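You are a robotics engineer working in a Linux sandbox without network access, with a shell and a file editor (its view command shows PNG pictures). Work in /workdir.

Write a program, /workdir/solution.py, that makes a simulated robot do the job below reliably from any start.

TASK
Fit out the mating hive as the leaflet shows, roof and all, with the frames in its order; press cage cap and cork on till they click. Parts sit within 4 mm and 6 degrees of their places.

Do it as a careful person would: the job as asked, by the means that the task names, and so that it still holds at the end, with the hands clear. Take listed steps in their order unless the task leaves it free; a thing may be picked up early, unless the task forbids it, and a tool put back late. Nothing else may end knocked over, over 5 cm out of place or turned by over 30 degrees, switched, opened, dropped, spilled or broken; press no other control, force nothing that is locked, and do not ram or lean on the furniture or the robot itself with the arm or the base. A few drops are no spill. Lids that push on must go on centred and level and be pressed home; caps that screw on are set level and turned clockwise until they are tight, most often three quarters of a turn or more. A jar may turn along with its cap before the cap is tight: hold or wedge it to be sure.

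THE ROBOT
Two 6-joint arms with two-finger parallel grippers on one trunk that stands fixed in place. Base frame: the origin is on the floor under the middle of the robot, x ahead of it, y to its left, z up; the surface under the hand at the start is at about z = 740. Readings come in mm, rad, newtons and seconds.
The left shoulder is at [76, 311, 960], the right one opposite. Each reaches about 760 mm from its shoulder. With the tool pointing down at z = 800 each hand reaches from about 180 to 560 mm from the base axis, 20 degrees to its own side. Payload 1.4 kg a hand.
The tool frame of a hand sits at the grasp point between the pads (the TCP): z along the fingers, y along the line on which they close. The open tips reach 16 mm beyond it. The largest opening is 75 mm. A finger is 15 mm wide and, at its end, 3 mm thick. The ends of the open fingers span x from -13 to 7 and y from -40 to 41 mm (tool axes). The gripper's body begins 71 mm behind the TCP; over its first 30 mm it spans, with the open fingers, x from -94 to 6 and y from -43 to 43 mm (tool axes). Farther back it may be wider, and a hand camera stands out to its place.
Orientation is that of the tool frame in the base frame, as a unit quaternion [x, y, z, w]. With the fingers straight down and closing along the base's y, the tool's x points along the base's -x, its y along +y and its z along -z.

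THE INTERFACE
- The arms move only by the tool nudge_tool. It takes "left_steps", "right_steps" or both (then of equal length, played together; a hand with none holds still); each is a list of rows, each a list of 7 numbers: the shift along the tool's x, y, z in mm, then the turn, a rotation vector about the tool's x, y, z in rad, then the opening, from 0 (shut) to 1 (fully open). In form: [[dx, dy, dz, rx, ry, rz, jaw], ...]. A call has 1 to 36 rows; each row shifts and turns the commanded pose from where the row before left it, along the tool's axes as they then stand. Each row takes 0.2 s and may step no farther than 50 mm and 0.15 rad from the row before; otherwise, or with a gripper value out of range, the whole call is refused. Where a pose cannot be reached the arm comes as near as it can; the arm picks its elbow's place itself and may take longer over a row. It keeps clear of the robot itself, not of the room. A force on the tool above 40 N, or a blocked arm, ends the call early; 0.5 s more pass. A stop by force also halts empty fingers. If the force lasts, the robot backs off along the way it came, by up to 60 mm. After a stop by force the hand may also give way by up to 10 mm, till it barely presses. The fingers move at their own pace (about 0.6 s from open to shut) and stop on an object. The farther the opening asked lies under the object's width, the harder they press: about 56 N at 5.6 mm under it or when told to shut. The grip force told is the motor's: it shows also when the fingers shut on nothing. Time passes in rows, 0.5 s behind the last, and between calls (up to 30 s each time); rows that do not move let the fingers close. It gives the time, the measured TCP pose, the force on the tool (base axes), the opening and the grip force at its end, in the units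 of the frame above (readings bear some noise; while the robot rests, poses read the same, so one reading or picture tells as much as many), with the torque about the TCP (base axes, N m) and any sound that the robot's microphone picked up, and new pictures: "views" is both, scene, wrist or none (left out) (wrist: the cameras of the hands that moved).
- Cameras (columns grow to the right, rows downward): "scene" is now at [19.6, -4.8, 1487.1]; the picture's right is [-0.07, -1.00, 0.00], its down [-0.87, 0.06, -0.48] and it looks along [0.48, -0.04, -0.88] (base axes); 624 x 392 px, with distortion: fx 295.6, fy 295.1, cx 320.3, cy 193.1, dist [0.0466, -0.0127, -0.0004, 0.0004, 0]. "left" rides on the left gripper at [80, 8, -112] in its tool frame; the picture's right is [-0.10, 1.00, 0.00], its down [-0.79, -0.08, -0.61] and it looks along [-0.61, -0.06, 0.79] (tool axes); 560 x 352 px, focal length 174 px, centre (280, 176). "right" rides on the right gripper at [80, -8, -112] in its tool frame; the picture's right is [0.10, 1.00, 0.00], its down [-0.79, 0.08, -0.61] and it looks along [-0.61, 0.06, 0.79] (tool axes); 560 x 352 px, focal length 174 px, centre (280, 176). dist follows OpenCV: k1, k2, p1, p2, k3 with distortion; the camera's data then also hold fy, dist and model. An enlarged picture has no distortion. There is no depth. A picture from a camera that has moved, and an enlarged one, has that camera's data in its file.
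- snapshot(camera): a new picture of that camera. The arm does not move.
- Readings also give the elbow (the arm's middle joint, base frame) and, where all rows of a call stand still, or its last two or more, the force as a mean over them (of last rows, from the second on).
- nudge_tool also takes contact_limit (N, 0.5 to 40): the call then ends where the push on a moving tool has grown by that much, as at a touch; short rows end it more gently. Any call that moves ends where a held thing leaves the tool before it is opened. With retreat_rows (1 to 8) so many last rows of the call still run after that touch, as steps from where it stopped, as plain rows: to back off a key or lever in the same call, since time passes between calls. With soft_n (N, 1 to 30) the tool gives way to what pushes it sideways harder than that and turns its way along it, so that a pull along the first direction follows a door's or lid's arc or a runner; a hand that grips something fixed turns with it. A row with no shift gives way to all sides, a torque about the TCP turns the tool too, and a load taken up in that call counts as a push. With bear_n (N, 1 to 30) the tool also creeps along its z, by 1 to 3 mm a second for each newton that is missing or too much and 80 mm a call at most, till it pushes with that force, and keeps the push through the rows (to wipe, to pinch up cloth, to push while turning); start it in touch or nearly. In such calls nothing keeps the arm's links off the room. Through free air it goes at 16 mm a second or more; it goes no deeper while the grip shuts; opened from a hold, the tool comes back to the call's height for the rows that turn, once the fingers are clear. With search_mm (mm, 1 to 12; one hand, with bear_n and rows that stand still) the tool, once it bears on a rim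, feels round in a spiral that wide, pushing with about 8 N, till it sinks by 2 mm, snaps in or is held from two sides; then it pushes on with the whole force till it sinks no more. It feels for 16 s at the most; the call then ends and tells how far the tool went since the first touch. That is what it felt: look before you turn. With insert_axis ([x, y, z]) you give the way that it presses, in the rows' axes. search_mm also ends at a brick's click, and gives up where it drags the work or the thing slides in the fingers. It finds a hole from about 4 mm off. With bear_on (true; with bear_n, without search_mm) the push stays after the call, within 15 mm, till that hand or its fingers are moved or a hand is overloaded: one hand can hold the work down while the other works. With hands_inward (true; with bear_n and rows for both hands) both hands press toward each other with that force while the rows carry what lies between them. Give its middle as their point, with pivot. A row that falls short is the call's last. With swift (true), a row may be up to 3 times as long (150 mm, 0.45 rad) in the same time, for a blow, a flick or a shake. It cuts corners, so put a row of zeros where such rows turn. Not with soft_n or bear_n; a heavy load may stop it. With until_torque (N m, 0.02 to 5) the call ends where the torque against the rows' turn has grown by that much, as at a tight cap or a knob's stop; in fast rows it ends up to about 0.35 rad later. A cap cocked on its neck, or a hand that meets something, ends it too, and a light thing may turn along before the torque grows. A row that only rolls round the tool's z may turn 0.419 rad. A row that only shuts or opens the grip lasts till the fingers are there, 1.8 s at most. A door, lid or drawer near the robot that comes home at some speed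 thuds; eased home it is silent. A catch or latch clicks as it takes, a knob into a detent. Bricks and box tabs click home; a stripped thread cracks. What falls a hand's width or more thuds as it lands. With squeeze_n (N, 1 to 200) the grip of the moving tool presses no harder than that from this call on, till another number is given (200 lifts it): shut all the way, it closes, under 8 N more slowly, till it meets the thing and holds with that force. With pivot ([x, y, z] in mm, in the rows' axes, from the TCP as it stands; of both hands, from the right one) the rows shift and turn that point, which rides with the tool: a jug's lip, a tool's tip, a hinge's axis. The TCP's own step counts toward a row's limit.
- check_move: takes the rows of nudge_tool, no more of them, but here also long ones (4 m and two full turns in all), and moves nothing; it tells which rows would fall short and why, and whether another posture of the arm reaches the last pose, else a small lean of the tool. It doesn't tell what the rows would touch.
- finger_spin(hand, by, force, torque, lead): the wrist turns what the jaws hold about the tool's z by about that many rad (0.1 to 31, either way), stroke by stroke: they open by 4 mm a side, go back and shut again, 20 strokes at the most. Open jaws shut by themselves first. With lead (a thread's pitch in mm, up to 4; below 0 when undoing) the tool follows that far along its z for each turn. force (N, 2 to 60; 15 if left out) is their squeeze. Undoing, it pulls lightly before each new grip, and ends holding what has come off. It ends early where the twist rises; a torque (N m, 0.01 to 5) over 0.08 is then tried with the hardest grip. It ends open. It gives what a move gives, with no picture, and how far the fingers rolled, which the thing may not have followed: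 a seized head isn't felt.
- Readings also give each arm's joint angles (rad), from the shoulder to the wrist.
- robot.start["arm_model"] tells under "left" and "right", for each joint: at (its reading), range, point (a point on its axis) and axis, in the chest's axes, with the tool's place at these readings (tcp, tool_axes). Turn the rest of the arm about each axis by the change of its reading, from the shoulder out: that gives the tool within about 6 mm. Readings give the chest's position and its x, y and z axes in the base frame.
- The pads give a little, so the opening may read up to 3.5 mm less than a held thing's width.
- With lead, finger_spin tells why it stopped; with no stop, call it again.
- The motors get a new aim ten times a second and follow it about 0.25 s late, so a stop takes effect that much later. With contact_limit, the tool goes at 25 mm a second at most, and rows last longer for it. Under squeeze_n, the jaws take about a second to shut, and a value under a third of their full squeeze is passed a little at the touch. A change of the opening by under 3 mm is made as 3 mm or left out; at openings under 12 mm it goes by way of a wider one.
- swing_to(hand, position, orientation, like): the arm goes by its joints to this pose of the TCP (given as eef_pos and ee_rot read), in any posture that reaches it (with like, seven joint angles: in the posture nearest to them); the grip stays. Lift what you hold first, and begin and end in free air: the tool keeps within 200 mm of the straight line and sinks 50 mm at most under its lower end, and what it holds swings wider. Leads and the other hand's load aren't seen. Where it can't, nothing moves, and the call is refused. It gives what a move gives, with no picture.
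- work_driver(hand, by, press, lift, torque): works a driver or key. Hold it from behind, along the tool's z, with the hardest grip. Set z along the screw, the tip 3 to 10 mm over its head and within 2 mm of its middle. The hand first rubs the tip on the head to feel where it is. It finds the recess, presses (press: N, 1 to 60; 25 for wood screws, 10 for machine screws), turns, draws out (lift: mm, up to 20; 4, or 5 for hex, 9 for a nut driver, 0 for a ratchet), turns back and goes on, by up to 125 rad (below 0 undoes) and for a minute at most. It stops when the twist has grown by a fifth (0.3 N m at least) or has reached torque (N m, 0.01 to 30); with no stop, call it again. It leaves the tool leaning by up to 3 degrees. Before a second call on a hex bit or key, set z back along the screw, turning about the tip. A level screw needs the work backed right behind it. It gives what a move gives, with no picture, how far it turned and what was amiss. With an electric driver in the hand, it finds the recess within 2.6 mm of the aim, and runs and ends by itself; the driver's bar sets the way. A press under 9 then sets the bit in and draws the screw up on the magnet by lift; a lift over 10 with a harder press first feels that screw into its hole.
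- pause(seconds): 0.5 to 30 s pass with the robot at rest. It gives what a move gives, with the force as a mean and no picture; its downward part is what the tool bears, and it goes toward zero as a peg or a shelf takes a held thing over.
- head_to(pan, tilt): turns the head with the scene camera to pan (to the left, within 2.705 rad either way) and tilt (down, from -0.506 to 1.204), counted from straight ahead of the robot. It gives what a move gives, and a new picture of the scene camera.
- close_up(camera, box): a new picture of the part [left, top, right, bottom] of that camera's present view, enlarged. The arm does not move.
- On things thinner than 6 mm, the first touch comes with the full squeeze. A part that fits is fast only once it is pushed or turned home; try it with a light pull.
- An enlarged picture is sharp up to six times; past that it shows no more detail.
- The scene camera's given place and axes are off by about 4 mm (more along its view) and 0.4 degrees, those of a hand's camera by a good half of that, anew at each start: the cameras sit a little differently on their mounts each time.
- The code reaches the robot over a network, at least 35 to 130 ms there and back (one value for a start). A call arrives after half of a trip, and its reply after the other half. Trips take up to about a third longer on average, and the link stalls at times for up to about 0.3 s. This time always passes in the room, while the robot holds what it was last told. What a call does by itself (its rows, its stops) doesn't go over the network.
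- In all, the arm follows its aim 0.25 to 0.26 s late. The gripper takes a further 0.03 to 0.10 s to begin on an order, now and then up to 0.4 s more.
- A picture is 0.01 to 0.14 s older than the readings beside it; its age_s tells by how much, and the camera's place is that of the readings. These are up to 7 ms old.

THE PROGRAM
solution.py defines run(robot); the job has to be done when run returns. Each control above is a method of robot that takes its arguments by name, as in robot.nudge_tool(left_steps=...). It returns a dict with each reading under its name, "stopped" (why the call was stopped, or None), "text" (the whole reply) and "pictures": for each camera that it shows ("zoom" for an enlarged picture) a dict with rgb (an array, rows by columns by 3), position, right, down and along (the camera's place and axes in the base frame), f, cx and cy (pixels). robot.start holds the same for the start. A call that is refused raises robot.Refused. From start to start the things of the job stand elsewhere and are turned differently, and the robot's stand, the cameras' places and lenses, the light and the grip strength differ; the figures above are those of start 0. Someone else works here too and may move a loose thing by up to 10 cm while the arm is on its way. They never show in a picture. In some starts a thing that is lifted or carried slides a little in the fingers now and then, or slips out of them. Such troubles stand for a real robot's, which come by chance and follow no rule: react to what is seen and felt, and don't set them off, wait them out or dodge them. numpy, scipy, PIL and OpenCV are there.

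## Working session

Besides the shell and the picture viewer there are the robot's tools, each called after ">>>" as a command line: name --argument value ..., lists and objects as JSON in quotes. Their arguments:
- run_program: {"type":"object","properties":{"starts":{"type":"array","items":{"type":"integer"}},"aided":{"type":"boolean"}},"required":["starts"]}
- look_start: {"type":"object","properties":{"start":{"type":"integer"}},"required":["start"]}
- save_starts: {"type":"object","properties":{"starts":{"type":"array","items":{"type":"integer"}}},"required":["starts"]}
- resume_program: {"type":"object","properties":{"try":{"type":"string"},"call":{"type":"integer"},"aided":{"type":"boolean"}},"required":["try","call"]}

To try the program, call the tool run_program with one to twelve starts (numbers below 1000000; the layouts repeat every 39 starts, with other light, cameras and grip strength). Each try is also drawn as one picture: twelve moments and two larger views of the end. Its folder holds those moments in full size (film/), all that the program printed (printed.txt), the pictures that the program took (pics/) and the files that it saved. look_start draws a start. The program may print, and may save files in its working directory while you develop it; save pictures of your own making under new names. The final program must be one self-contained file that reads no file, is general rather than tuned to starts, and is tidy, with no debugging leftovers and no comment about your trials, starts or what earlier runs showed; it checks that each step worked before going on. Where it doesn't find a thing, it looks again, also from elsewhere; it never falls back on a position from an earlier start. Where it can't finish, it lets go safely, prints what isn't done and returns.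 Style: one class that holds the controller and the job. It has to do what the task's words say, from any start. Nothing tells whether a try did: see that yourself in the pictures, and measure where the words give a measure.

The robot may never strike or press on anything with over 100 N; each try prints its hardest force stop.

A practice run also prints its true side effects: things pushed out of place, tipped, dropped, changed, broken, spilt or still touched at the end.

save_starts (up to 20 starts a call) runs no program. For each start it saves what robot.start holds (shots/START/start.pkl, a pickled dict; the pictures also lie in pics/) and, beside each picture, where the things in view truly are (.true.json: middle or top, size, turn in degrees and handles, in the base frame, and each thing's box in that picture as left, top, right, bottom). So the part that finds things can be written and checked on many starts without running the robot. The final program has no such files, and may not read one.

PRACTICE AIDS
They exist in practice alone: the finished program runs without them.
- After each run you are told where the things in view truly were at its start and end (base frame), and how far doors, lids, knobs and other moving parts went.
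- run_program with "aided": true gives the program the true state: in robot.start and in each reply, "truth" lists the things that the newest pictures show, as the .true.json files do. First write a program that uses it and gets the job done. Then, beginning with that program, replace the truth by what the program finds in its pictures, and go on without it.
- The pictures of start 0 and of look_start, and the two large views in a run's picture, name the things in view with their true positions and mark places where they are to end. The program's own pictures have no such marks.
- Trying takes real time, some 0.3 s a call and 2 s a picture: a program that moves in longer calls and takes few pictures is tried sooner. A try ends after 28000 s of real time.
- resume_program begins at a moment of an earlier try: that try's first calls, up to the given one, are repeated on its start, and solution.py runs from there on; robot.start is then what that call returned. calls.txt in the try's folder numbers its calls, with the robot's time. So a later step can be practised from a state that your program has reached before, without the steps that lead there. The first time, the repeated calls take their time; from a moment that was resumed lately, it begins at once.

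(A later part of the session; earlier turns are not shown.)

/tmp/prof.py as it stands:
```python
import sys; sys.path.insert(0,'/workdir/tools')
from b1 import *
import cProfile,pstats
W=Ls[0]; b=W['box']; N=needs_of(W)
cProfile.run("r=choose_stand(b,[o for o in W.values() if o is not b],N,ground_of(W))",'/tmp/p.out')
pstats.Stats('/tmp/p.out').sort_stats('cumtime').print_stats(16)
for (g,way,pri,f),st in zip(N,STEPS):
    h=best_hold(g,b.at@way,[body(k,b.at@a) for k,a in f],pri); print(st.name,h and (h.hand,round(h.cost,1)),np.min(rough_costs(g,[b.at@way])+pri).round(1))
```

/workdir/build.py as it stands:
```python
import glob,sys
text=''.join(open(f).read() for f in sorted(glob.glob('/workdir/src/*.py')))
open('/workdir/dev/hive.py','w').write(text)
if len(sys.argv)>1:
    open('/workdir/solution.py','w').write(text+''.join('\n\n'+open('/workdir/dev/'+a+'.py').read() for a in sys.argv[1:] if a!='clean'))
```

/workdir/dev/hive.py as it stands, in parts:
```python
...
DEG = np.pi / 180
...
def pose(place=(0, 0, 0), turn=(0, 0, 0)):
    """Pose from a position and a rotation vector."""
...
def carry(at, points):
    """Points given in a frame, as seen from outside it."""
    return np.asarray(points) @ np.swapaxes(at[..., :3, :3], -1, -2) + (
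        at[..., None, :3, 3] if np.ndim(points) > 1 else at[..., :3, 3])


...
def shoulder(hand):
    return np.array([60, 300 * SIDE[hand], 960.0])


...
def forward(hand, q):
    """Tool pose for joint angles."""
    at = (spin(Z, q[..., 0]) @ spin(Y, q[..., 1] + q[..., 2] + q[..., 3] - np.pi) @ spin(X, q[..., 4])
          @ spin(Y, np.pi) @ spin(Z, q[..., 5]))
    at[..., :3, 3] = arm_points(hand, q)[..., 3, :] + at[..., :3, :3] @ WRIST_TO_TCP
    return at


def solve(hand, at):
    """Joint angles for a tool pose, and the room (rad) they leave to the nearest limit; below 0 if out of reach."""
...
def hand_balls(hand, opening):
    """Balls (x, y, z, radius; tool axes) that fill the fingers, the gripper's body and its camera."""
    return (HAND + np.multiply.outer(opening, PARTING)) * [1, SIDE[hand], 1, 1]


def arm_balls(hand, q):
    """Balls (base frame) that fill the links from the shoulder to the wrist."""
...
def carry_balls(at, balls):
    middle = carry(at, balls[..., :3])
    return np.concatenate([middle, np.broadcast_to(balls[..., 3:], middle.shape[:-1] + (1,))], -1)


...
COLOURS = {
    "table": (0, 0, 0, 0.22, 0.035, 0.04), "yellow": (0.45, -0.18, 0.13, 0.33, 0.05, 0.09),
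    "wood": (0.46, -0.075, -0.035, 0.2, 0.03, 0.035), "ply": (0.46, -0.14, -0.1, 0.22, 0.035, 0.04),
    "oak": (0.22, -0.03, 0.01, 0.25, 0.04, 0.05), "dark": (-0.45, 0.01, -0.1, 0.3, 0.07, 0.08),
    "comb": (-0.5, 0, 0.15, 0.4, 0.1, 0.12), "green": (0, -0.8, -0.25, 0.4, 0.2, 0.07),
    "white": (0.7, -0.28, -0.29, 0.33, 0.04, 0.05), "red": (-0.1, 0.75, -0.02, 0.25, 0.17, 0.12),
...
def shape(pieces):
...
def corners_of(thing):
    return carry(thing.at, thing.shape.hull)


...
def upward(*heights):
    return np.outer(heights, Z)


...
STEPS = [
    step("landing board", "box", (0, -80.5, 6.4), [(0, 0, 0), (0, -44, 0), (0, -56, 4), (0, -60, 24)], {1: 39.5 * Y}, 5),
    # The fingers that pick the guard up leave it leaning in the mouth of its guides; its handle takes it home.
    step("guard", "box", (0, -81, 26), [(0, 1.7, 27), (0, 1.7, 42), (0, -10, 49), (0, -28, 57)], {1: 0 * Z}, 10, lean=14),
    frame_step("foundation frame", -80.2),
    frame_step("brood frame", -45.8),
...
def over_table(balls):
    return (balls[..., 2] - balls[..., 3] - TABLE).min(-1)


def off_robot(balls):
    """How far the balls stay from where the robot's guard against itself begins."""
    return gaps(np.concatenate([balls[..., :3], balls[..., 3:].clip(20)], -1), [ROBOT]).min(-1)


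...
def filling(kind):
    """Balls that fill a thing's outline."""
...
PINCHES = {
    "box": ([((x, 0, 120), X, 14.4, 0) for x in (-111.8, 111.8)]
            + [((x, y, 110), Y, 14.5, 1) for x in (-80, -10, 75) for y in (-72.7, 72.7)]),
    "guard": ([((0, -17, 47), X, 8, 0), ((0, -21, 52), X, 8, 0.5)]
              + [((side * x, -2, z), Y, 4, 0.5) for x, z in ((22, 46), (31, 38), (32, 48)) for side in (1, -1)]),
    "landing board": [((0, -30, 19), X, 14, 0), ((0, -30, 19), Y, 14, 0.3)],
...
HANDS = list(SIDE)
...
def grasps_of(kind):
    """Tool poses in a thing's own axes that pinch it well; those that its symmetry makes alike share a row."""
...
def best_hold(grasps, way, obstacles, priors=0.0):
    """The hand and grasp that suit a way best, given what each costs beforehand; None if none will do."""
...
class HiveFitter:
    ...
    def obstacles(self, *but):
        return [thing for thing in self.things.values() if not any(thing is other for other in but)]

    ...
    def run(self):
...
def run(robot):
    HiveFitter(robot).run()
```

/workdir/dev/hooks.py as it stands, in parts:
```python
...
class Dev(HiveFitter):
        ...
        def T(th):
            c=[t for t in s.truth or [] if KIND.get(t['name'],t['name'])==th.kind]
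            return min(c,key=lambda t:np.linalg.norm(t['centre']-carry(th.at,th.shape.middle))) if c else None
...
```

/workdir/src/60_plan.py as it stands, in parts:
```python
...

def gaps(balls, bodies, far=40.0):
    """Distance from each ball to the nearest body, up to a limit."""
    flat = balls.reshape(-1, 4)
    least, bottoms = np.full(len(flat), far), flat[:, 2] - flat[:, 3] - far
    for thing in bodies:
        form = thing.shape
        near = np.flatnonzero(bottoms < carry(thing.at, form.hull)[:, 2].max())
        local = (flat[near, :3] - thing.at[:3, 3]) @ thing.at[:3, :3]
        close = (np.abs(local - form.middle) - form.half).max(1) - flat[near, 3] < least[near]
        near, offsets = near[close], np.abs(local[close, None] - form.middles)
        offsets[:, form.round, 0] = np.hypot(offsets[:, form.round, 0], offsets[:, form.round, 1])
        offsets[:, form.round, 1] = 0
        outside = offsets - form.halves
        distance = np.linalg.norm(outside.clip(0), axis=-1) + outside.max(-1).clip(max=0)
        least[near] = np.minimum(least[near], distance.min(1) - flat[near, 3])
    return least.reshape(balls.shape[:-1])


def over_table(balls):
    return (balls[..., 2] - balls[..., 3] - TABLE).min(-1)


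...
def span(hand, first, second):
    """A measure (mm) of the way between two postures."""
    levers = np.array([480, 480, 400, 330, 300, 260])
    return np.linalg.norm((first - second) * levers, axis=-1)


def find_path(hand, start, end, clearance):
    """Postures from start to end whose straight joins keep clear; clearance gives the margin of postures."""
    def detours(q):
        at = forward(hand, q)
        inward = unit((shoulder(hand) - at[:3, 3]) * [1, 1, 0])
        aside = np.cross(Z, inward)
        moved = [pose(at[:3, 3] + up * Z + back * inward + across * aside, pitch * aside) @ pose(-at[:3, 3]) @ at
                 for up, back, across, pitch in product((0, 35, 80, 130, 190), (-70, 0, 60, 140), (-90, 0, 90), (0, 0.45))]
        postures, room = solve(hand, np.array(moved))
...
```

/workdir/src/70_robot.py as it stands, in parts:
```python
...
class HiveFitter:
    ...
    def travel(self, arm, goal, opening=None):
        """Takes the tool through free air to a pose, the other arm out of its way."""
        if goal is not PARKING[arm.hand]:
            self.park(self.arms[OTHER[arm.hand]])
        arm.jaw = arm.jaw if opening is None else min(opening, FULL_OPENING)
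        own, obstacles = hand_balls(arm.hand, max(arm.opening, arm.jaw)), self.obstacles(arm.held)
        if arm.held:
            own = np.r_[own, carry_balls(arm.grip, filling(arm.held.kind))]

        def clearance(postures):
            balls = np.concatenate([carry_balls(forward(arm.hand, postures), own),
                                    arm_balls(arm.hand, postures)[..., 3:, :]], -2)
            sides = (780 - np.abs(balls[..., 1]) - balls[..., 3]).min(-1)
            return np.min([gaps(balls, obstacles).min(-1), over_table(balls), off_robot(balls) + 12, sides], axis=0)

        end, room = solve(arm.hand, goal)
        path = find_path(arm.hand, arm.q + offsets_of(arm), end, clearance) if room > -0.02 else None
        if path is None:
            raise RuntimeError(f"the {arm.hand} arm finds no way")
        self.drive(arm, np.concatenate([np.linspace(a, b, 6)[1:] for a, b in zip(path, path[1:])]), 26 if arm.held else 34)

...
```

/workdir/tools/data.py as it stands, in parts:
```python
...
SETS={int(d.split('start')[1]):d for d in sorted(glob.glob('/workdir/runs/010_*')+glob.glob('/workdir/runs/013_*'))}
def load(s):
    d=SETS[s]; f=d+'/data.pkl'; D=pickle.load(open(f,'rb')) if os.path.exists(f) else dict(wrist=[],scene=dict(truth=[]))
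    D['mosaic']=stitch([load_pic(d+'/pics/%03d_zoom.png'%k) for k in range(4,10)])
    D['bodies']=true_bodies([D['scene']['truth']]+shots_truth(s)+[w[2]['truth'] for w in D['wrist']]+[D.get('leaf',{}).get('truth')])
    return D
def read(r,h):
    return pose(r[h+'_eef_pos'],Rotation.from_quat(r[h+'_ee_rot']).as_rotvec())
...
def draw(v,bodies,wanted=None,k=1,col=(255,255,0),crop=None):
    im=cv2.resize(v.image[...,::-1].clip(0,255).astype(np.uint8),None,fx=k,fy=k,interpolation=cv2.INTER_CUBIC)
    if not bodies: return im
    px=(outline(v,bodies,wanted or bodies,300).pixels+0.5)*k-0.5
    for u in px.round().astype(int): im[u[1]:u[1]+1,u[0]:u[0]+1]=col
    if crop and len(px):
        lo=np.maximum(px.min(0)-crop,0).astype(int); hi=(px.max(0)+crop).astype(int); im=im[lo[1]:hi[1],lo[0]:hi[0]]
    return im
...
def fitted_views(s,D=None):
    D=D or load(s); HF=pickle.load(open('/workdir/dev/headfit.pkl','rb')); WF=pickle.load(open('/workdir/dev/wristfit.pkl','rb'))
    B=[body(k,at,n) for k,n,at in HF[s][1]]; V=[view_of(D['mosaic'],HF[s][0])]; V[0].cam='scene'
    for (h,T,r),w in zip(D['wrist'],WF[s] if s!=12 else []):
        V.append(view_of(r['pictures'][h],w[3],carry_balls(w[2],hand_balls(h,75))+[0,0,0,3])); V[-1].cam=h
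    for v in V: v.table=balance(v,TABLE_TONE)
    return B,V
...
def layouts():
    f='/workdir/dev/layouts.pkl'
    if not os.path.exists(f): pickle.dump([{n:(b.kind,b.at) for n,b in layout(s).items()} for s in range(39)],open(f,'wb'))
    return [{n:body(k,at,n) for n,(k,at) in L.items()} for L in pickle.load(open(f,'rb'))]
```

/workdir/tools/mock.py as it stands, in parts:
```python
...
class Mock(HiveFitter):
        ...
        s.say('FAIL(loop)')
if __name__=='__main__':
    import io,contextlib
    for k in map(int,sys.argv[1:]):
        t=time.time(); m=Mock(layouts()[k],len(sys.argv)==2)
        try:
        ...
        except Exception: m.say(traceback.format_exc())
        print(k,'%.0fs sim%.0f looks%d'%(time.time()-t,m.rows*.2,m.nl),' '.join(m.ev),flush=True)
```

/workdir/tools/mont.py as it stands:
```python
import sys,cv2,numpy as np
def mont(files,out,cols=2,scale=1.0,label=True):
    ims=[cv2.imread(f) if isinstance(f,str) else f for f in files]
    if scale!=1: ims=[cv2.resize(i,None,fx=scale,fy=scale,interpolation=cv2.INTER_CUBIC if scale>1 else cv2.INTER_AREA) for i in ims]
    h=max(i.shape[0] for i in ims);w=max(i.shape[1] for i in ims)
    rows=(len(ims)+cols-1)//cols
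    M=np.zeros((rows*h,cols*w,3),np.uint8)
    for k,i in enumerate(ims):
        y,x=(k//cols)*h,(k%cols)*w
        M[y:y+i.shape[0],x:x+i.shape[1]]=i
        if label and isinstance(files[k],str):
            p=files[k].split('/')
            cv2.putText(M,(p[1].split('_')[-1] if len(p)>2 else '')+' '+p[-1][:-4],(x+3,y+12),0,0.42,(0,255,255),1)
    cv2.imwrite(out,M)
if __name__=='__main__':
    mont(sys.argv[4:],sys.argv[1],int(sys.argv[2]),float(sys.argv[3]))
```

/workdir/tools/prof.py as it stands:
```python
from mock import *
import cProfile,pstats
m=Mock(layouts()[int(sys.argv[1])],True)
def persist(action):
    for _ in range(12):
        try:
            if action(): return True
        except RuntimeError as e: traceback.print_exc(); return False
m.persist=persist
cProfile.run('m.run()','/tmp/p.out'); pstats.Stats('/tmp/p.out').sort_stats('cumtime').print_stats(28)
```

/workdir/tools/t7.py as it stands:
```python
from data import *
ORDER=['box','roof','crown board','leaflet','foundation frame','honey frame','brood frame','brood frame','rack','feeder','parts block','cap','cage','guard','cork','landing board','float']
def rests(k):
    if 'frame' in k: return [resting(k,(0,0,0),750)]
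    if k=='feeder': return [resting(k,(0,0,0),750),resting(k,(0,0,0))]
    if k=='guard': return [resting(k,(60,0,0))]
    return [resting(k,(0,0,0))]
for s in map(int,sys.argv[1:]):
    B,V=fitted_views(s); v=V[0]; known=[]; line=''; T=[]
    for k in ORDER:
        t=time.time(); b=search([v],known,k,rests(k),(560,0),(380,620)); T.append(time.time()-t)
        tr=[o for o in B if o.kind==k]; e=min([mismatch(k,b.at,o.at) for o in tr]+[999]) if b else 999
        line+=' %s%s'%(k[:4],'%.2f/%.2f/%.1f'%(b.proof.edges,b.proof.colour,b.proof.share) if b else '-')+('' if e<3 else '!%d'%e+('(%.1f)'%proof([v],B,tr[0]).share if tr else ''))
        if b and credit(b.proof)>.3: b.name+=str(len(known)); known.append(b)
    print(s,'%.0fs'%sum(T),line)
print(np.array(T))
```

```bash
cd /workdir && python3 - <<'EOF'
s=open('src/60_plan.py').read()
a=s.index('def gaps('); b=s.index('def over_table')
s=s[:a]+'''def gaps(balls, bodies, far=40.0):
    """Distance from each ball to the nearest body, up to a limit."""
    flat = np.array(balls.reshape(-1, 4).T, np.float32, order="C")
    points, radii, least = flat[:3], flat[3], np.full(flat.shape[1], far, np.float32)
    for thing in bodies:
        form, corners = thing.shape, np.float32(corners_of(thing))[..., None]
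        near = np.flatnonzero(np.maximum(corners.min(0) - points, points - corners.max(0)).max(0) < least + radii)
        if len(near):
            local = np.float32(thing.at[:3, :3].T @ (points[:, near] - thing.at[:3, 3:]))
            offsets = np.abs(local[:, None] - np.float32(form.middles.T[..., None]))
            offsets[0, form.round] = np.hypot(offsets[0, form.round], offsets[1, form.round])
            offsets[1, form.round] = 0
            outside = offsets - np.float32(form.halves.T[..., None])
            distance = np.sqrt((np.maximum(outside, 0) ** 2).sum(0)) + np.minimum(outside.max(0), 0)
            least[near] = np.minimum(least[near], distance.min(0) - radii[near])
    return least.reshape(balls.shape[:-1])


'''+s[b:]
open('src/60_plan.py','w').write(s.rstrip('\n')+'\n\n\n')
s=open('src/62_slide.py').read(); open('src/62_slide.py','w').write(s.lstrip('\n'))
EOF
python3 build.py; cd tools;  OMP_NUM_THREADS=1 timeout 500 python3 prof.py 2 2>&1 | cut -c1-150 | grep -v '^$' | tail -32
```

```text
         6042350 function calls (6041779 primitive calls) in 21.191 seconds
   Ordered by: cumulative time
   List reduced from 477 to 28 due to restriction <28>
   ncalls  tottime  percall  cumtime  percall filename:lineno(function)
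        1    0.000    0.000   21.191   21.191 {built-in method builtins.exec}
        1    0.000    0.000   21.191   21.191 <string>:1(<module>)
        1    0.000    0.000   21.191   21.191 /workdir/dev/hive.py:1970(run)
        3    0.000    0.000   21.083    7.028 /workdir/tools/prof.py:4(persist)
        3    0.000    0.000   12.185    4.062 /workdir/dev/hive.py:1848(place_box)
        3    0.041    0.014   10.812    3.604 /workdir/dev/hive.py:1215(choose_stand)
        3    0.000    0.000    8.895    2.965 /workdir/dev/hive.py:1884(fit_part)
     2348    6.561    0.003    8.580    0.004 /workdir/dev/hive.py:777(gaps)
       10    0.000    0.000    5.880    0.588 /workdir/dev/hive.py:1817(plan)
       10    0.002    0.000    5.871    0.587 /workdir/dev/hive.py:937(choose_moves)
        9    0.002    0.000    5.228    0.581 /workdir/dev/hive.py:1812(stops_for)
        9    0.550    0.061    5.226    0.581 /workdir/dev/hive.py:997(free_stops)
      195    0.645    0.003    5.026    0.026 /workdir/dev/hive.py:874(rough_costs)
        1    0.000    0.000    4.630    4.630 /workdir/dev/hive.py:1862(make_room)
        3    0.019    0.006    3.913    1.304 /workdir/dev/hive.py:1177(needs_of)
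       57    0.004    0.000    3.695    0.065 /workdir/dev/hive.py:1238(rough)
    12/11    0.001    0.000    3.569    0.324 /workdir/dev/hive.py:1495(travel)
   148947    3.568    0.000    3.568    0.000 {method 'reduce' of 'numpy.ufunc' objects}
       12    0.002    0.000    3.546    0.295 /workdir/dev/hive.py:1023(find_path)
    38580    2.628    0.000    3.530    0.000 /workdir/dev/hive.py:128(solve)
       62    0.005    0.000    3.429    0.055 /workdir/dev/hive.py:1035(clear)
       74    0.068    0.001    3.421    0.046 /workdir/dev/hive.py:1504(clearance)
       13    0.092    0.007    3.018    0.232 /workdir/dev/hive.py:845(grasps_of)
       33    0.000    0.000    2.901    0.088 /workdir/dev/hive.py:1046(<genexpr>)
       96    0.532    0.006    2.869    0.030 /workdir/dev/hive.py:1200(floor_gaps)
    16080    0.059    0.000    1.956    0.000 /workdir/dev/hive.py:40(frame_of)
    32708    0.016    0.000    1.899    0.000 {method 'max' of 'numpy.ndarray' objects}
```

```bash
cd /workdir/tools && cat > top.py <<'EOF'
from data import *
def top(things,extra=(),balls=(),k=.7,title=''):
    im=np.full((int(760*k),int(1400*k),3),235,np.uint8); P=lambda p:np.c_[(700-p[:,1])*k,(860-p[:,0])*k].round().astype(np.int32)
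    col={'yellow':(60,190,210),'wood':(130,180,210),'ply':(150,190,215),'oak':(90,130,170),'dark':(50,60,80),'green':(60,140,40),'white':(255,255,255),'red':(30,30,220),'steel':(150,150,150),'zinc':(160,150,140),'paper':(250,250,250),'lemon':(0,240,240),'orange':(0,130,250),'brown':(30,60,100),'cork':(120,160,200),'comb':(30,80,120),'table':(200,200,255)}
    names=list(COLOURS); items=[(carry(t.at,p.corners),col[names[p.paint]]) for t in [*things,*extra] for p in t.shape.pieces]
    for c,co in sorted(items,key=lambda e:e[0][:,2].max()):
        h=cv2.convexHull(P(c)); cv2.fillConvexPoly(im,h,co); cv2.polylines(im,[h],True,(0,0,0),1)
    for b in np.reshape(balls,(-1,4)): cv2.circle(im,tuple(map(int,P(b[None])[0])),max(1,int(b[3]*k)),(255,0,0),1)
    for h in HANDS:
        for r in (520,690): cv2.circle(im,tuple(map(int,P(shoulder(h)[None])[0])),int(r*k),(180,180,180),1)
    cv2.putText(im,title,(5,15),0,.5,(0,0,0)); return im
EOF
cat > dbg.py <<'EOF'
from mock import *
from top import top
m=Mock(layouts()[int(sys.argv[1])],True)
fp=hive.find_path
def fp2(hand,start,end,cl):
    r=fp(hand,start,end,cl)
    if r is None:
        print('ends',cl(np.array([start,end])),start,end,forward(hand,start)[:3,3],forward(hand,end)[:3,3]); a=m.arms[hand]
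        own=hand_balls(hand,a.opening)
        if a.held: own=np.r_[own,carry_balls(a.grip,filling(a.held.kind))]
        B=[np.r_[carry_balls(forward(hand,q),own),arm_balls(hand,q)[3:]] for q in (start,end)]
        for b in B: print({o.name:round(float(gaps(b,[o]).min())) for o in m.obstacles(a.held) if gaps(b,[o]).min()<40},over_table(b),off_robot(b))
        cv2.imwrite('/workdir/view/top.png',top(m.things.values(),balls=B))
    return r
hive.find_path=fp2
m.run()
EOF
OMP_NUM_THREADS=1 timeout 500 python3 dbg.py 2 2>&1 | cut -c1-250
```

```text
   stop(cork,r2)
   drag(box)
   stop(float,r2)
   stop(landi,l2)
ends [17.33  9.97] [-0.1   0.86  1.43  0.74 -0.83  1.42] [-0.76  0.25  2.65 -0.6  -0.04  0.04] [510.   159.66 797.7 ] [310.63  53.84 798.1 ]
{'box': 17, 'brood frame': 27, 'feeder': 32, 'rack': 29, 'guard': 35} 26.662249128326266 40.0
{'box': 10, 'feeder': 33, 'rack': 20} 27.062249128188455 24.908916
   FAIL(the left arm finds no way)
Not done: fit the landing board, fit the guard, fit the foundation frame, fit the brood frame, fit the second brood frame, fit the honey frame, fit the feeder, fit the float, fit the crown board, fit the cage, fit the cork, fit the cap, fit the roof.
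```

View /workdir/view/top.png

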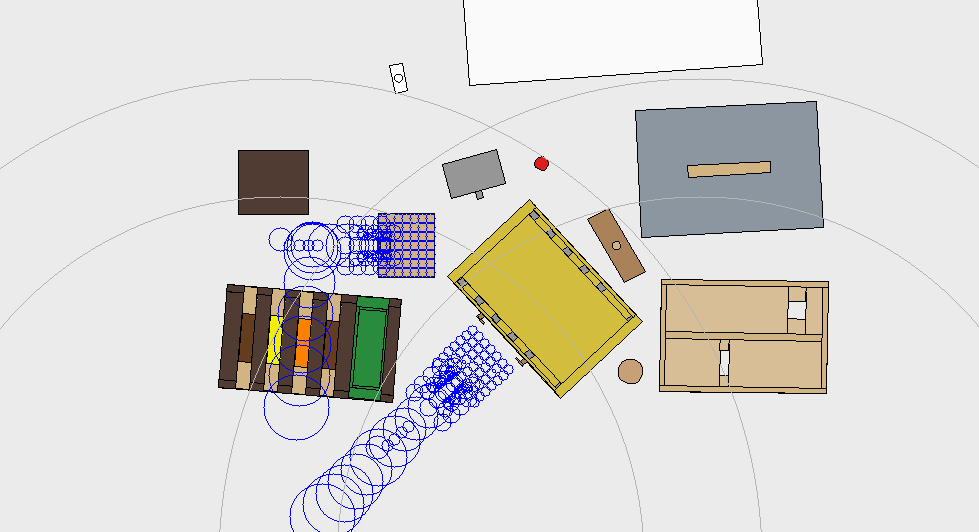

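```bash
cd /workdir && python3 - <<'EOF'
s=open('src/60_plan.py').read()
a=s.index('def find_path(')
s=s[:a]+'''def find_path(hand, start, end, clearance, dice):
    """Postures from start to end whose straight joins keep clear; clearance gives the margin of postures."""
    def clear(firsts, seconds):
        counts = (span(hand, firsts, seconds) / 18).astype(int) + 2
        join = np.repeat(np.arange(len(counts)), counts)
        shares = np.concatenate([np.linspace(0, 1, count) for count in counts])[:, None]
        postures = firsts[join] + shares * (seconds - firsts)[join]
        needed = np.minimum(*(margin + wanted / 140 * span(hand, postures, q) - 1.5 for margin, q in zip(at_ends, (start, end))))
        return np.bincount(join, clearance(postures) < needed.clip(max=wanted)) == 0

    def grow(tree):
        """Adds branches, mostly upward ones, to a list of paths."""
        stems = [tree[k] for k in dice.integers(len(tree), size=100)]
        tips = np.array([stem[-1] for stem in stems])
        tools, wander = forward(hand, tips), dice.uniform(0, 1, (100, 1)) ** 2
        turned = pose(turn=0.45 * wander * dice.normal(size=(100, 3))) @ tools
        turned[:, :3, 3] = tools[:, :3, 3] + 80 * wander * dice.normal(size=(100, 3)) + np.outer(dice.uniform(0, 180, 100), Z)
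        postures, room = solve(hand, turned)
        postures[room < 0.06] = tips[room < 0.06] + 0.15 * dice.normal(size=((room < 0.06).sum(), 6))
        good = (solve(hand, forward(hand, postures))[1] > 0.06) & clear(tips, postures)
        tree += [np.r_[stems[k], postures[[k]]] for k in np.flatnonzero(good)]

    def length(path):
        return span(hand, path[:-1], path[1:]).sum() + 40 * len(path)

    def shortened(path):
        skip = np.flatnonzero(clear(np.tile(path[0], (len(path) - 1, 1)), path[1:])).max(initial=0) + 1
        return np.r_[path[:1], shortened(path[skip:])] if skip < len(path) - 1 else path[[0, -1]]

    at_ends, outs, ins = clearance(np.array([start, end])), [start[None]], [end[None]]
    for wanted in (28, 28, 28, 28, 14, 14, 14, 7, 7, 7, 7):
        firsts, seconds = (np.array([path[-1] for path in tree]) for tree in (outs, ins))
        joins = span(hand, firsts[:, None], seconds)
        totals = np.add.outer(*([length(path) for path in tree] for tree in (outs, ins))) + joins
        some = np.r_[np.argsort(totals, axis=None)[:30], np.argsort(joins, axis=None)[:20], dice.permutation(joins.size)[:25]]
        for batch in np.array_split(sorted(set(some), key=totals.item), len(some) // 15 + 1):
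            first, second = np.unravel_index(batch, totals.shape)
            for k in np.flatnonzero(clear(firsts[first], seconds[second]))[:1]:
                return shortened(np.r_[outs[first[k]], ins[second[k]][::-1]])
        grow(outs)
        grow(ins)
    return None


'''
open('src/60_plan.py','w').write(s)
s=open('src/70_robot.py').read().replace('end, clearance) if room','end, clearance, self.dice) if room'); open('src/70_robot.py','w').write(s)
EOF
python3 build.py; cd tools; sed -i 's/def fp2(hand,start,end,cl)/def fp2(hand,start,end,cl,d)/; s/r=fp(hand,start,end,cl)/r=fp(hand,start,end,cl,d)/' dbg.py
cat > all.sh <<'EOF'
#!/bin/bash
# all.sh script out starts...
export OMP_NUM_THREADS=1; s=$1; o=$2; shift 2; rm -f $o
echo "$@" | tr ' ' '\n' | xargs -P 2 -I{} sh -c "QUIET=1 python3 /workdir/tools/$s {} >> $o 2>&1"
sort -n $o -o $o
EOF
chmod +x all.sh; sed -i "s/len(sys.argv)==2)/not os.environ.get('QUIET'))/" mock.py; timeout 560 ./all.sh mock.py /tmp/m.txt $(seq 0 13); cat /tmp/m.txt | cut -c1-420
```

```text
0 29s sim873 looks98 stop(cork,r2) drag(box) shove(landi,l6) shove(landi,l20) stop(feede,r2) stop(landi,l4) lan:l3 shove(guard,l22) gua:l6 gua:r1 fou:l3 bro:l3 sec:l3 hon:l3 fee:r3 flo:r6 cro:r3 stop(cage,l4) cag:l3 cor:r3 cap:r6 roo:r2
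1 12s sim65 looks7 stop(float,l3) drag(box) FAIL(no hand can bring the landing board to its place)
2 26s sim846 looks96 stop(cork,r2) drag(box) stop(float,r2) stop(landi,l2) lan:l3 shove(guard,l27) gua:l7 gua:r1 fou:l3 bro:l4 sec:l3 hon:l3 fee:l5 flo:r3 cro:r1 stop(cage,l3) cag:l3 cor:r6 cap:r7 shove(roof,r26) roo:r2
3 22s sim924 looks104 drag(box) stop(landi,l4) lan:l3 stop(feede,l1) stop(guard,l3) HIT(table -3) gua:l6 gua:l2 stop(found,l2) fou:l3 stop(brood,l2) bro:l3 stop(secon,l2) sec:l3 stop(honey,l2) hon:l3 fee:l3 flo:r5 cro:r2 cag:l3 cor:r7 cap:l6 roo:r2
4 20s sim152 looks14 stop(feede,r1) stop(cork,r2) drag(box) drag(box) FAIL(no hand can bring the landing board to its place)
5 37s sim975 looks111 drag(box) drag(box) stop(feede,r3) shove(landi,l-193) shove(landi,l-30) stop(landi,l6) lan:l6 shove(guard,l-134) shove(guard,l-45) stop(cage,l2) stop(guard,l5) gua:l7 gua:l2 fou:l6 bro:l5 sec:l8 stop(honey,l3) hon:r3 fee:r10 flo:r3 cro:r5 cag:r3 cor:r4 cap:r6 shove(roof,r-41) shove(roof,r26) roo:r3
6 10s sim56 looks5 drag(box) shove(landi,l5) FAIL(no hand can bring the landing board to its place)
7 11s sim87 looks9 drag(box) shove(landi,l17) FAIL(the left arm finds no way)
8 9s sim32 looks3 drag(box) FAIL(no hand can bring the landing board to its place)
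9 15s sim628 looks69 drag(box) lan:l8 gua:l4 gua:l2 stop(found,l2) fou:r3 stop(brood,l2) bro:r3 sec:l3 hon:l5 fee:l4 flo:l10 cro:r1 cag:l3 FAIL(no hand can bring the cork to its place)
10 6s sim0 looks0 FAIL(the float is in the box's way)
11 15s sim584 looks64 stop(float,l8) HIT(box -8) drag(box) lan:r3 stop(float,l2) gua:l6 gua:r2 fou:l3 bro:l3 sec:l3 hon:l3 fee:l5 flo:l3 cro:r1 FAIL(no hand can bring the cage to its place)
12 10s sim543 looks60 drag(box) lan:l4 gua:l7 gua:l2 fou:l7 bro:l4 sec:l8 hon:l6 fee:r4 flo:r4 stop(crown,r2) cro:r2 FAIL(no hand can bring the cage to its place)
13 8s sim29 looks3 drag(box) FAIL(no hand can bring the landing board to its place)
```

```bash
cd /workdir/tools && python3 - <<'EOF'
s=open('mock.py').read()
s=s.replace("        print(k,'%.0fs sim","""        if any('FAIL' in e for e in m.ev):
            from top import top
            os.makedirs('/tmp/f',exist_ok=True); pickle.dump({n:(t.kind,t.at,t.base) for n,t in m.things.items()},open('/tmp/f/%d.pkl'%k,'wb'))
            cv2.imwrite('/tmp/f/%d.png'%k,top(m.things.values(),k=.42,title='%d %s'%(k,m.ev[-1][:60])))
        print(k,'%.0fs sim""")
s=s.replace("if __name__","""def failed(k):
    m=Mock(layouts()[k],True)
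    for n,(kind,at,base) in pickle.load(open('/tmp/f/%d.pkl'%k,'rb')).items(): m.things[n].at,m.things[n].base=at,base
    return m
if __name__""")
open('mock.py','w').write(s)
EOF
cat mont.py; rm -rf /tmp/f; timeout 570 ./all.sh mock.py /tmp/m.txt $(seq 0 38); grep -c FAIL /tmp/m.txt;  grep -E 'FAIL|HIT|UNR|Error' /tmp/m.txt | sed -E 's/ [a-z]{3}:[lr][0-9]+//g; s/no hand can bring the//; s/ to its place//' | cut -c1-220
```

```text
import sys,cv2,numpy as np
def mont(files,out,cols=2,scale=1.0,label=True):
    ims=[cv2.imread(f) if isinstance(f,str) else f for f in files]
    if scale!=1: ims=[cv2.resize(i,None,fx=scale,fy=scale,interpolation=cv2.INTER_CUBIC if scale>1 else cv2.INTER_AREA) for i in ims]
    h=max(i.shape[0] for i in ims);w=max(i.shape[1] for i in ims)
    rows=(len(ims)+cols-1)//cols
    M=np.zeros((rows*h,cols*w,3),np.uint8)
    for k,i in enumerate(ims):
        y,x=(k//cols)*h,(k%cols)*w
        M[y:y+i.shape[0],x:x+i.shape[1]]=i
        if label and isinstance(files[k],str):
            p=files[k].split('/')
            cv2.putText(M,(p[1].split('_')[-1] if len(p)>2 else '')+' '+p[-1][:-4],(x+3,y+12),0,0.42,(0,255,255),1)
    cv2.imwrite(out,M)
if __name__=='__main__':
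    mont(sys.argv[4:],sys.argv[1],int(sys.argv[2]),float(sys.argv[3]))
16
KeyError: 'cap'
KeyError: 'cork'
1 11s sim65 looks7 stop(float,l3) drag(box) FAIL( landing board)
3 22s sim924 looks104 drag(box) stop(landi,l4) stop(feede,l1) stop(guard,l3) HIT(table -3) stop(found,l2) stop(brood,l2) stop(secon,l2) stop(honey,l2)
4 21s sim152 looks14 stop(feede,r1) stop(cork,r2) drag(box) drag(box) FAIL( landing board)
6 10s sim56 looks5 drag(box) shove(landi,l5) FAIL( landing board)
7 10s sim87 looks9 drag(box) shove(landi,l17) FAIL(the left arm finds no way)
8 8s sim32 looks3 drag(box) FAIL( landing board)
9 15s sim628 looks69 drag(box) stop(found,l2) stop(brood,l2) FAIL( cork)
10 6s sim0 looks0 FAIL(the float is in the box's way)
11 15s sim584 looks64 stop(float,l8) HIT(box -8) drag(box) stop(float,l2) FAIL( cage)
12 10s sim543 looks60 drag(box) stop(crown,r2) FAIL( cage)
13 8s sim29 looks3 drag(box) FAIL( landing board)
16 7s sim30 looks3 drag(box) FAIL( landing board)
21 9s sim45 looks3 drag(box) FAIL( landing board)
28 20s sim130 looks11 drag(box) shove(landi,l19) stop(float,r2) shove(landi,l28) FAIL( landing board)
36 11s sim63 looks7 stop(cork,r2) drag(box) FAIL( landing board)
37 78s sim340 looks51 drag(box) stop(float,l2) stop(float,l2) stop(float,l2) stop(float,l2) stop(float,l2) stop(float,l2) stop(float,l2) stop(float,l2) stop(float,l2) stop(float,l2) stop(float,l2) stop(float,l2) FAIL(loo
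38 14s sim110 looks11 stop(cork,r2) drag(box) shove(landi,l-0) shove(landi,l12) FAIL( landing board)
```

```bash
cd /workdir/tools && python3 mont.py /workdir/view/f.png 3 1 /tmp/f/{1,4,6,8,13,16,21,28,36,37,38,10}.png; python3 -c "
from data import *
for k,W in enumerate(layouts()):
    m=[p.name for p in STEPS if p.name not in W]+[n for n in ('rack','leaflet','parts block') if n not in W]
    if m: print(k,m)"
```

```text
0 ['leaflet']
4 ['leaflet', 'parts block']
5 ['leaflet', 'parts block']
6 ['cap', 'leaflet', 'parts block']
7 ['leaflet']
8 ['leaflet']
13 ['leaflet']
17 ['leaflet']
18 ['leaflet', 'parts block']
19 ['leaflet']
21 ['leaflet', 'parts block']
22 ['cork', 'leaflet']
23 ['leaflet']
24 ['leaflet']
25 ['leaflet']
27 ['leaflet', 'parts block']
28 ['leaflet', 'parts block']
30 ['leaflet', 'parts block']
31 ['leaflet']
32 ['leaflet']
33 ['leaflet']
34 ['leaflet']
35 ['cap', 'leaflet']
36 ['cap', 'leaflet']
37 ['leaflet']
38 ['cap', 'leaflet']
```

View /workdir/view/f.png

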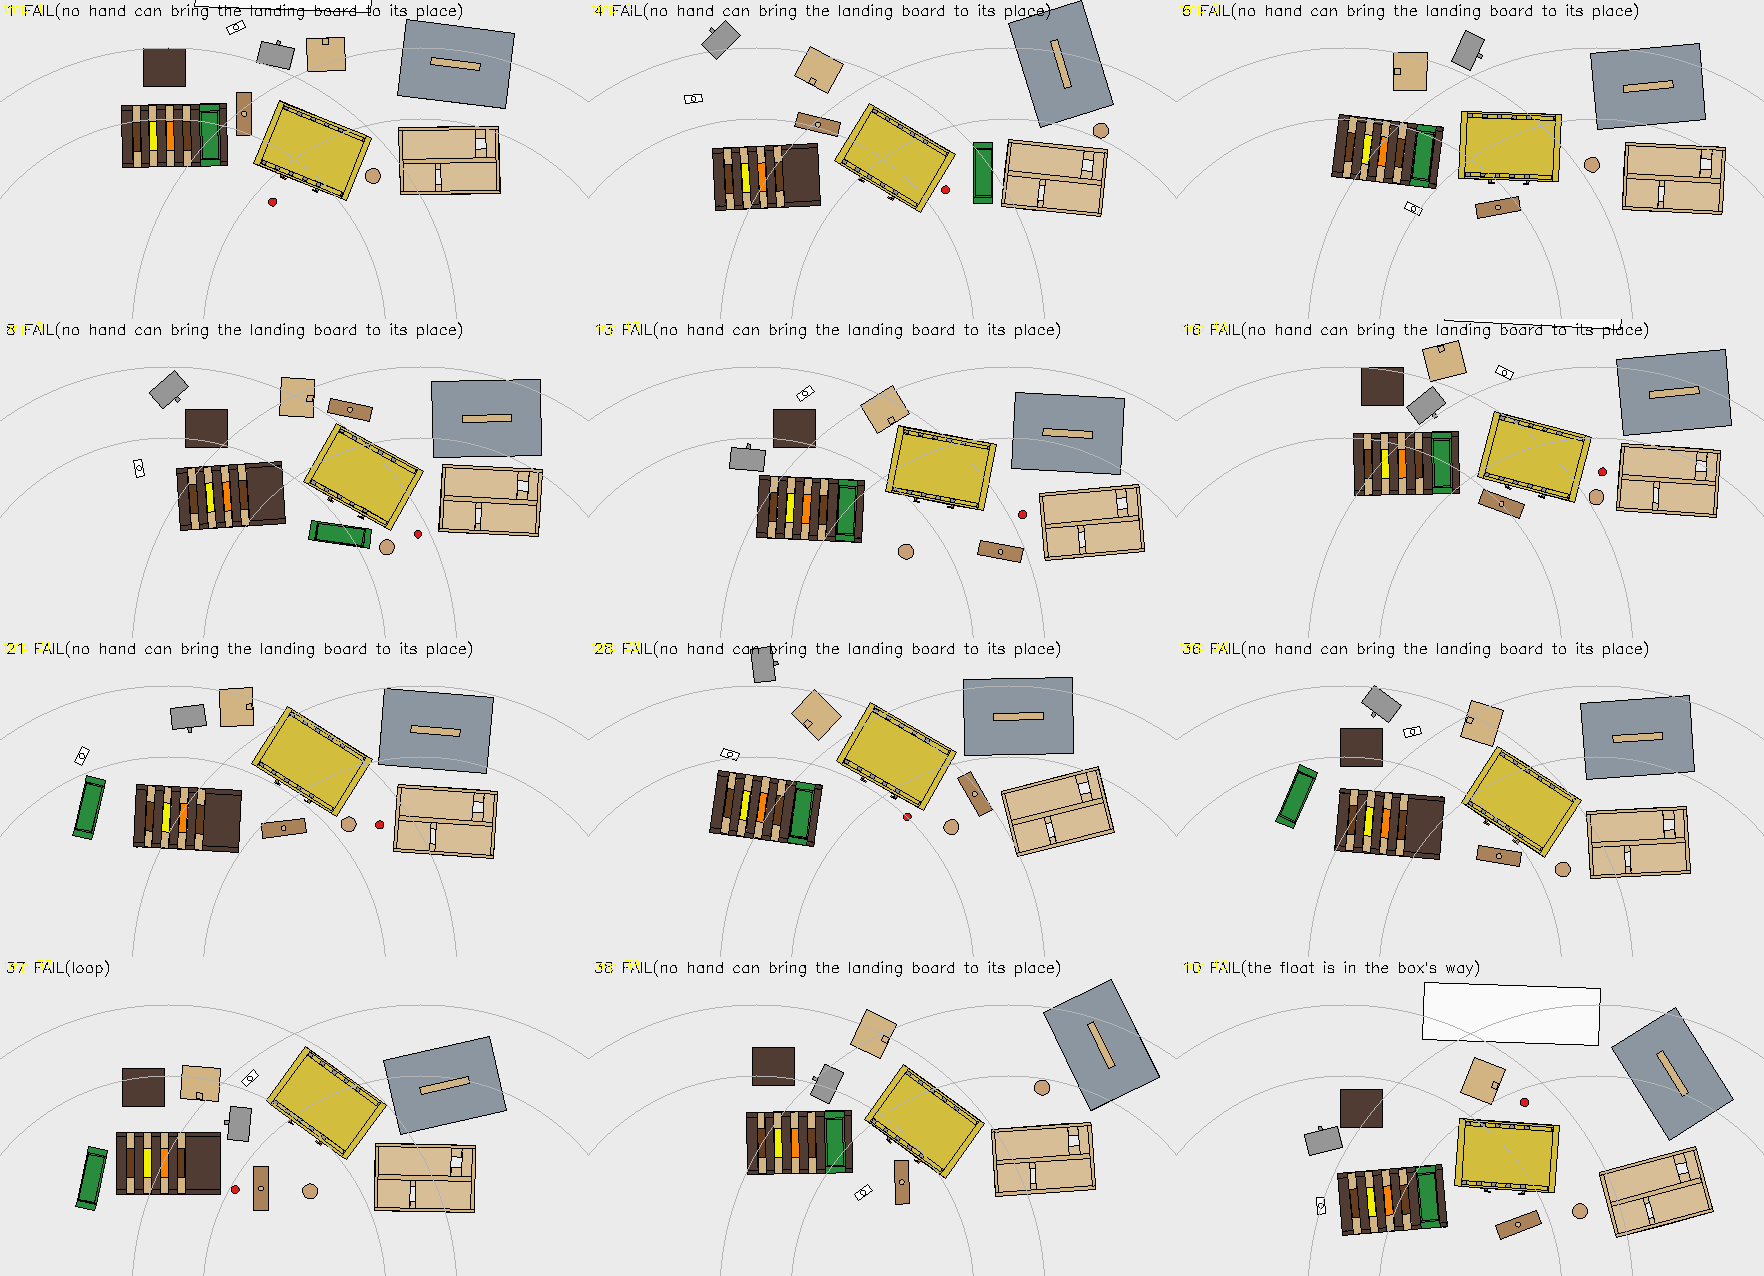

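```bash
cd /workdir/tools && cat > g5.py <<'EOF'
from data import *
Ls=layouts()
def variant(angles):
    hive.PINCHES['landing board']=[((0,-30,19),np.array([np.cos(a*DEG),np.sin(a*DEG),0]),14*(abs(np.cos(a*DEG))+abs(np.sin(a*DEG))),0) for a in angles]
    grasps_of.cache_clear(); return grasps_of('landing board')
G=[variant(a) for a in ((0,90),(0,90,15,75,105,165),range(0,180,15))]; print([len(g.tools) for g in G])
for k,W in enumerate(Ls):
    t=W['landing board']; out=[]
    for g in G:
        row=''
        for ign in ((),('guard','cage','float','cap','cork','feeder'),('guard','cage','float','cap','cork','feeder','box'),tuple(W)):
            obs=[o for n,o in W.items() if o is not t and n not in ign]
            h=best_hold(g,pose(upward(0,10,20,30))@t.at,obs); row+=' %s%2.0f'%(h.hand[0],h.cost) if h else '  - '
        out.append(row)
    knob=carry(t.at,(0,-30,19))
    if '-' in out[0]: print('%2d d%.0f'%(k,min(np.linalg.norm((knob-shoulder(h))[:2]) for h in HANDS)),' |'.join(out))
EOF
OMP_NUM_THREADS=1 python3 g5.py
```

```text
[101, 290, 419]
 0 d563   -   -   -  l 1 |  -   -  l 4 l 1 | l 5 l 5 l 4 l 1
 1 d737   -   -   -   -  |  -   -   -   -  |  -   -   -   - 
 4 d622   -   -   -  l 1 | l 4 l 4 l 4 l 1 | l 4 l 4 l 4 l 1
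 5 d658   -  l 1 l 1 l 1 | l 4 l 1 l 1 l 1 | l 4 l 1 l 1 l 1
 6 d647   -   -   -  l 1 |  -   -   -  l 1 |  -   -   -  l 1
 7 d604   -   -   -  l 1 | l 4 l 4 l 4 l 1 | l 4 l 4 l 4 l 1
 8 d667   -   -  r 3 r 3 |  -   -  r 3 r 3 |  -   -  r 3 r 3
16 d766   -   -   -   -  |  -   -   -   -  |  -   -   -   - 
17 d616   -   -   -  l 1 |  -   -   -  l 1 | l 6 l 6 l 6 l 1
18 d615   -   -   -  l 1 | l 6 l 6 l 6 l 1 | l 6 l 6 l 6 l 1
26 d599   -   -  l 1 l 1 |  -   -  l 1 l 1 |  -   -  l 1 l 1
27 d654   -  l 2 l 2 l 1 | l 2 l 2 l 2 l 1 | l 2 l 2 l 2 l 1
28 d609   -   -   -  l 1 |  -  l 3 l 3 l 1 | l 6 l 3 l 3 l 1
29 d594   -   -  l 1 l 1 | l 2 l 2 l 1 l 1 | l 2 l 2 l 1 l 1
36 d675   -   -   -  l 2 |  -   -  l 5 l 2 | l10 l10 l 5 l 2
38 d687   -   -   -   -  |  -   -   -   -  |  -   -   -   - 
```

```bash
cd /workdir/tools && python3 -c "
from data import *; print(sorted(SETS))"; (OMP_NUM_THREADS=1 timeout 500 python3 t7.py 0 1 2 3 9 10 > /tmp/a.txt 2>&1 &  OMP_NUM_THREADS=1 timeout 500 python3 t7.py 11 12 14 15 16 20 26 29 > /tmp/b.txt 2>&1; wait); cat /tmp/a.txt /tmp/b.txt | sed 's/0\././g' | cut -c1-420; grep -n "press" -A22 ../dev/src_v1/77_slide.py | head -70
```

```text
[0, 1, 2, 3, 4, 5, 6, 7, 8, 9, 10, 11, 12, 14, 15, 16, 20, 26, 29]
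0 19s  box.63/.78/1.0 roof.69/.89/1.0 crow.68/.88/1.0 leaf.17/.66/.9!999 foun.44/.65/1.0!80(.6) hone.51/.75/.7 broo.42/.58/1.0 broo.25/.41/1.0!154(.9) rack.43/.77/.6 feed.76/.84/1.0 part.65/.79/.7 cap.76/.88/1.0 cage.27/.92/1.0!215(.5) guar.70/.94/1.0 cork.70/.83/1.0 land.52/.66/.9 floa.25/.89/1.0!534(.0)
1 17s  box.64/.80/1.0 roof.64/.84/1.0 crow.69/.80/1.0 leaf.28/.85/1.0!755(.0) foun.43/.59/1.0 hone.52/.59/.8!79(.8) broo.42/.59/1.0 broo.23/.45/1.0!156(.8) rack.45/.50/.7 feed.79/.73/.9 part.68/.79/.7 cap.78/.88/1.0 cage.49/.87/1.0 guar.56/.95/1.0!156(.0) cork.67/.89/1.0 land.34/.65/.1!441(.0) floa.56/.82/1.0
2 17s  box.65/.76/1.0 roof.66/.85/1.0 crow.72/.83/1.0 leaf.10/.59/1.0!724(.1) foun.45/.68/1.0 hone.56/.62/.7!80(.7) broo.42/.51/1.0 broo.23/.46/1.0!183(.8) rack.48/.48/.6 feed.17/.38/.9!425(.9) part.79/.86/1.0 cap.21/.08/.2!392(.0) cage.70/.94/1.0 guar.39/.97/1.0!402(.0) cork.60/.44/1.0 land.52/.73/1.0 floa.59/.83/1.0
3 17s  box.63/.79/1.0 roof.71/.85/1.0 crow.64/.82/1.0 leaf.25/.70/.6!453(.5) foun.44/.66/1.0 hone.60/.61/.7!80(.7) broo.51/.71/1.0 broo.17/.23/1.0!150(.9) rack.45/.71/.6 feed.80/.86/1.0 part.75/.87/1.0 cap.81/.88/1.0 cage.65/.90/1.0 guar.69/.87/.9 cork.63/.80/1.0 land.64/.86/1.0 floa.56/.61/1.0
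9 17s  box.62/.78/1.0 roof.73/.92/1.0 crow.62/.83/1.0 leaf.21/.59/.2!554(.4) foun.41/.58/1.0 hone.52/.58/.6!79(.7) broo.40/.53/1.0!40(.7) broo.40/.53/1.0!40(.7) rack.43/.51/.8 feed.47/.67/.9!17(.9) part.57/.84/.9!8(.8) cap.70/.81/1.0 cage.68/.80/1.0 guar.50/.95/1.0!497(1.0) cork.44/.62/1.0 land.58/.85/1.0 floa.62/.90/.5!177(1.0)
10 16s  box.64/.77/1.0 roof.64/.83/1.0 crow.64/.84/1.0 leaf.52/.80/.7!92(.4) foun.48/.68/1.0 hone.61/.60/.9!80(1.0) broo.45/.59/1.0 broo.44/.56/1.0!39(1.0) rack.35/.36/.5 feed.72/.63/1.0 part.80/.87/1.0 cap.28/.14/.1!465(.0) cage.67/.74/1.0 guar.87/.90/1.0 cork.70/.86/1.0 land.54/.43/.5 floa.42/.92/1.0!639(1.0)
[1.56 .91 1.34 1.27 .79 .81 .8  .82 .86 .95 .87 .29 1.08 1.2  .37 1.16 .93]
11 20s  box.64/.76/1.0 roof.72/.86/1.0 crow.59/.75/1.0 leaf.12/.25/.9!610(.4) foun.45/.59/1.0 hone.52/.65/1.0 broo.58/.70/.6 broo.18/.31/.2!910(.7) rack.45/.48/.7 feed.68/.82/.9!11(1.0) part.81/.84/.9 cap.58/.46/1.0 cage.31/.89/1.0!636(1.0) guar.49/.95/1.0!197(.6) cork.45/.31/1.0 land.28/.78/1.0!656(.3) floa.43/.80/1.0!689(1.0)
12 17s  box.63/.80/1.0 roof.67/.86/1.0 crow.71/.83/1.0 leaf.53/.84/.3!925(.2) foun.48/.69/1.0 hone.54/.59/.9!80(.9) broo.41/.67/1.0 broo.33/.55/1.0!39(.9) rack.44/.49/.7 feed.23/.14/.1!396(1.0) part.77/.84/1.0 cap.68/.59/1.0 cage.28/.78/1.0!235(.0) guar.42/.83/1.0!494(1.0) cork.69/.86/1.0 land.59/.59/1.0 floa.63/.94/1.0
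14 18s  box.59/.80/1.0 roof.65/.90/1.0 crow.67/.87/1.0 leaf.51/.77/.3!822(.2) foun.41/.76/1.0 hone.58/.62/.8!80(.9) broo.41/.59/1.0!39(.9) broo.38/.56/1.0 rack.45/.51/.6 feed.68/.76/.7!11(1.0) part.67/.85/.8 cap.69/.71/1.0 cage.62/.90/1.0 guar.45/.95/1.0!437(1.0) cork.63/.85/1.0 land.56/.84/1.0 floa.63/.88/1.0
15 17s  box.66/.81/1.0 roof.64/.87/1.0 crow.64/.83/1.0 leaf.51/.69/.6!91(.4) foun.40/.73/1.0 hone.46/.74/1.0 broo.51/.76/.9 broo.43/.77/1.0 rack.53/.86/.5 feed.75/.68/1.0 part.83/.87/.9 cap.27/.16/.3!439(.0) cage.65/.84/1.0 guar.84/.93/1.0 cork.62/.82/1.0 land.51/.55/1.0 floa.64/.95/1.0
16 16s  box.59/.78/1.0 roof.63/.87/1.0 crow.69/.86/1.0 leaf.22/.71/1.0!909(.0) foun.43/.70/1.0 hone.52/.61/.9!80(.9) broo.37/.53/1.0 broo.37/.53/1.0 rack.43/.53/.8 feed.20/.49/1.0!552(1.0) part.69/.85/.8 cap.74/.76/1.0 cage.26/.94/.8!281(.2) guar.50/.91/.8!493(.3) cork.67/.92/1.0 land.59/.72/1.0 floa.56/.87/1.0
20 15s  box.66/.78/1.0 roof.68/.84/1.0 crow.71/.87/1.0 leaf.53/.71/.5!93(.3) foun.43/.58/1.0 hone.56/.58/.7!80(.7) broo.44/.53/1.0 broo.48/.61/.7!40(.7) rack.51/.58/.5 feed.68/.83/.9!12(.9) part.82/.88/1.0 cap.76/.85/1.0 cage.54/.79/1.0 guar.86/.91/1.0 cork.72/.89/1.0 land.55/.73/.9 floa.65/.89/1.0
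26 15s  box.60/.76/1.0 roof.66/.86/1.0 crow.69/.84/1.0 leaf.57/.72/.4!430(.2) foun.41/.69/1.0 hone.53/.73/1.0 broo.59/.79/.8 broo.45/.54/1.0 rack.47/.53/.5 feed.76/.70/1.0 part.72/.83/1.0 cap.76/.82/1.0 cage.53/.87/1.0 guar.71/.86/1.0 cork.16/.39/.9!121(.0) land.19/.59/1.0!286(.3) floa.61/.88/1.0
29 16s  box.64/.78/1.0 roof.70/.86/1.0 crow.69/.83/1.0 leaf.51/.66/.6!430(.3) foun.50/.62/1.0 hone.57/.57/.7!80(.7) broo.44/.50/1.0 broo.28/.42/1.0!153(.8) rack.48/.48/.6 feed.78/.78/1.0 part.73/.85/.7 cap.41/.05/.2!375(.0) cage.67/.89/1.0 guar.64/.75/1.0 cork.74/.85/1.0 land.60/.67/.5 floa.60/.87/1.0
[1.44 .97 1.28 1.22 .74 .75 .78 .77 .97 .89 .79 .31 1.07 1.35 .38 1.06 .95]grep: ../dev/src_v1/77_slide.py: No such file or directory
```

```bash
cd /workdir/tools && cat > v1.py <<'EOF'
from data import *
ims=[]
for s in map(int,sys.argv[1:]):
    B,V=fitted_views(s); im=draw(V[0],[]); print(im.shape,V[0].f,V[0].table); ims.append(cv2.resize(im,(1000,int(1000*im.shape[0]/im.shape[1])),interpolation=cv2.INTER_AREA))
mont(ims,'/workdir/view/a.png',2)
EOF
python3 v1.py 2 9 11 12 16 26
```

```text
(776, 1847, 3) 1099.7333333333333 [4.57 0.33 0.37]
(776, 1847, 3) 1089.4833333333333 [4.53 0.34 0.35]
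(776, 1847, 3) 1099.3333333333333 [4.68 0.33 0.34]
(776, 1847, 3) 1068.05 [4.62 0.38 0.37]
(776, 1848, 3) 1111.05 [4.88 0.33 0.37]
(776, 1847, 3) 1112.6833333333334 [4.75 0.28 0.34]
```

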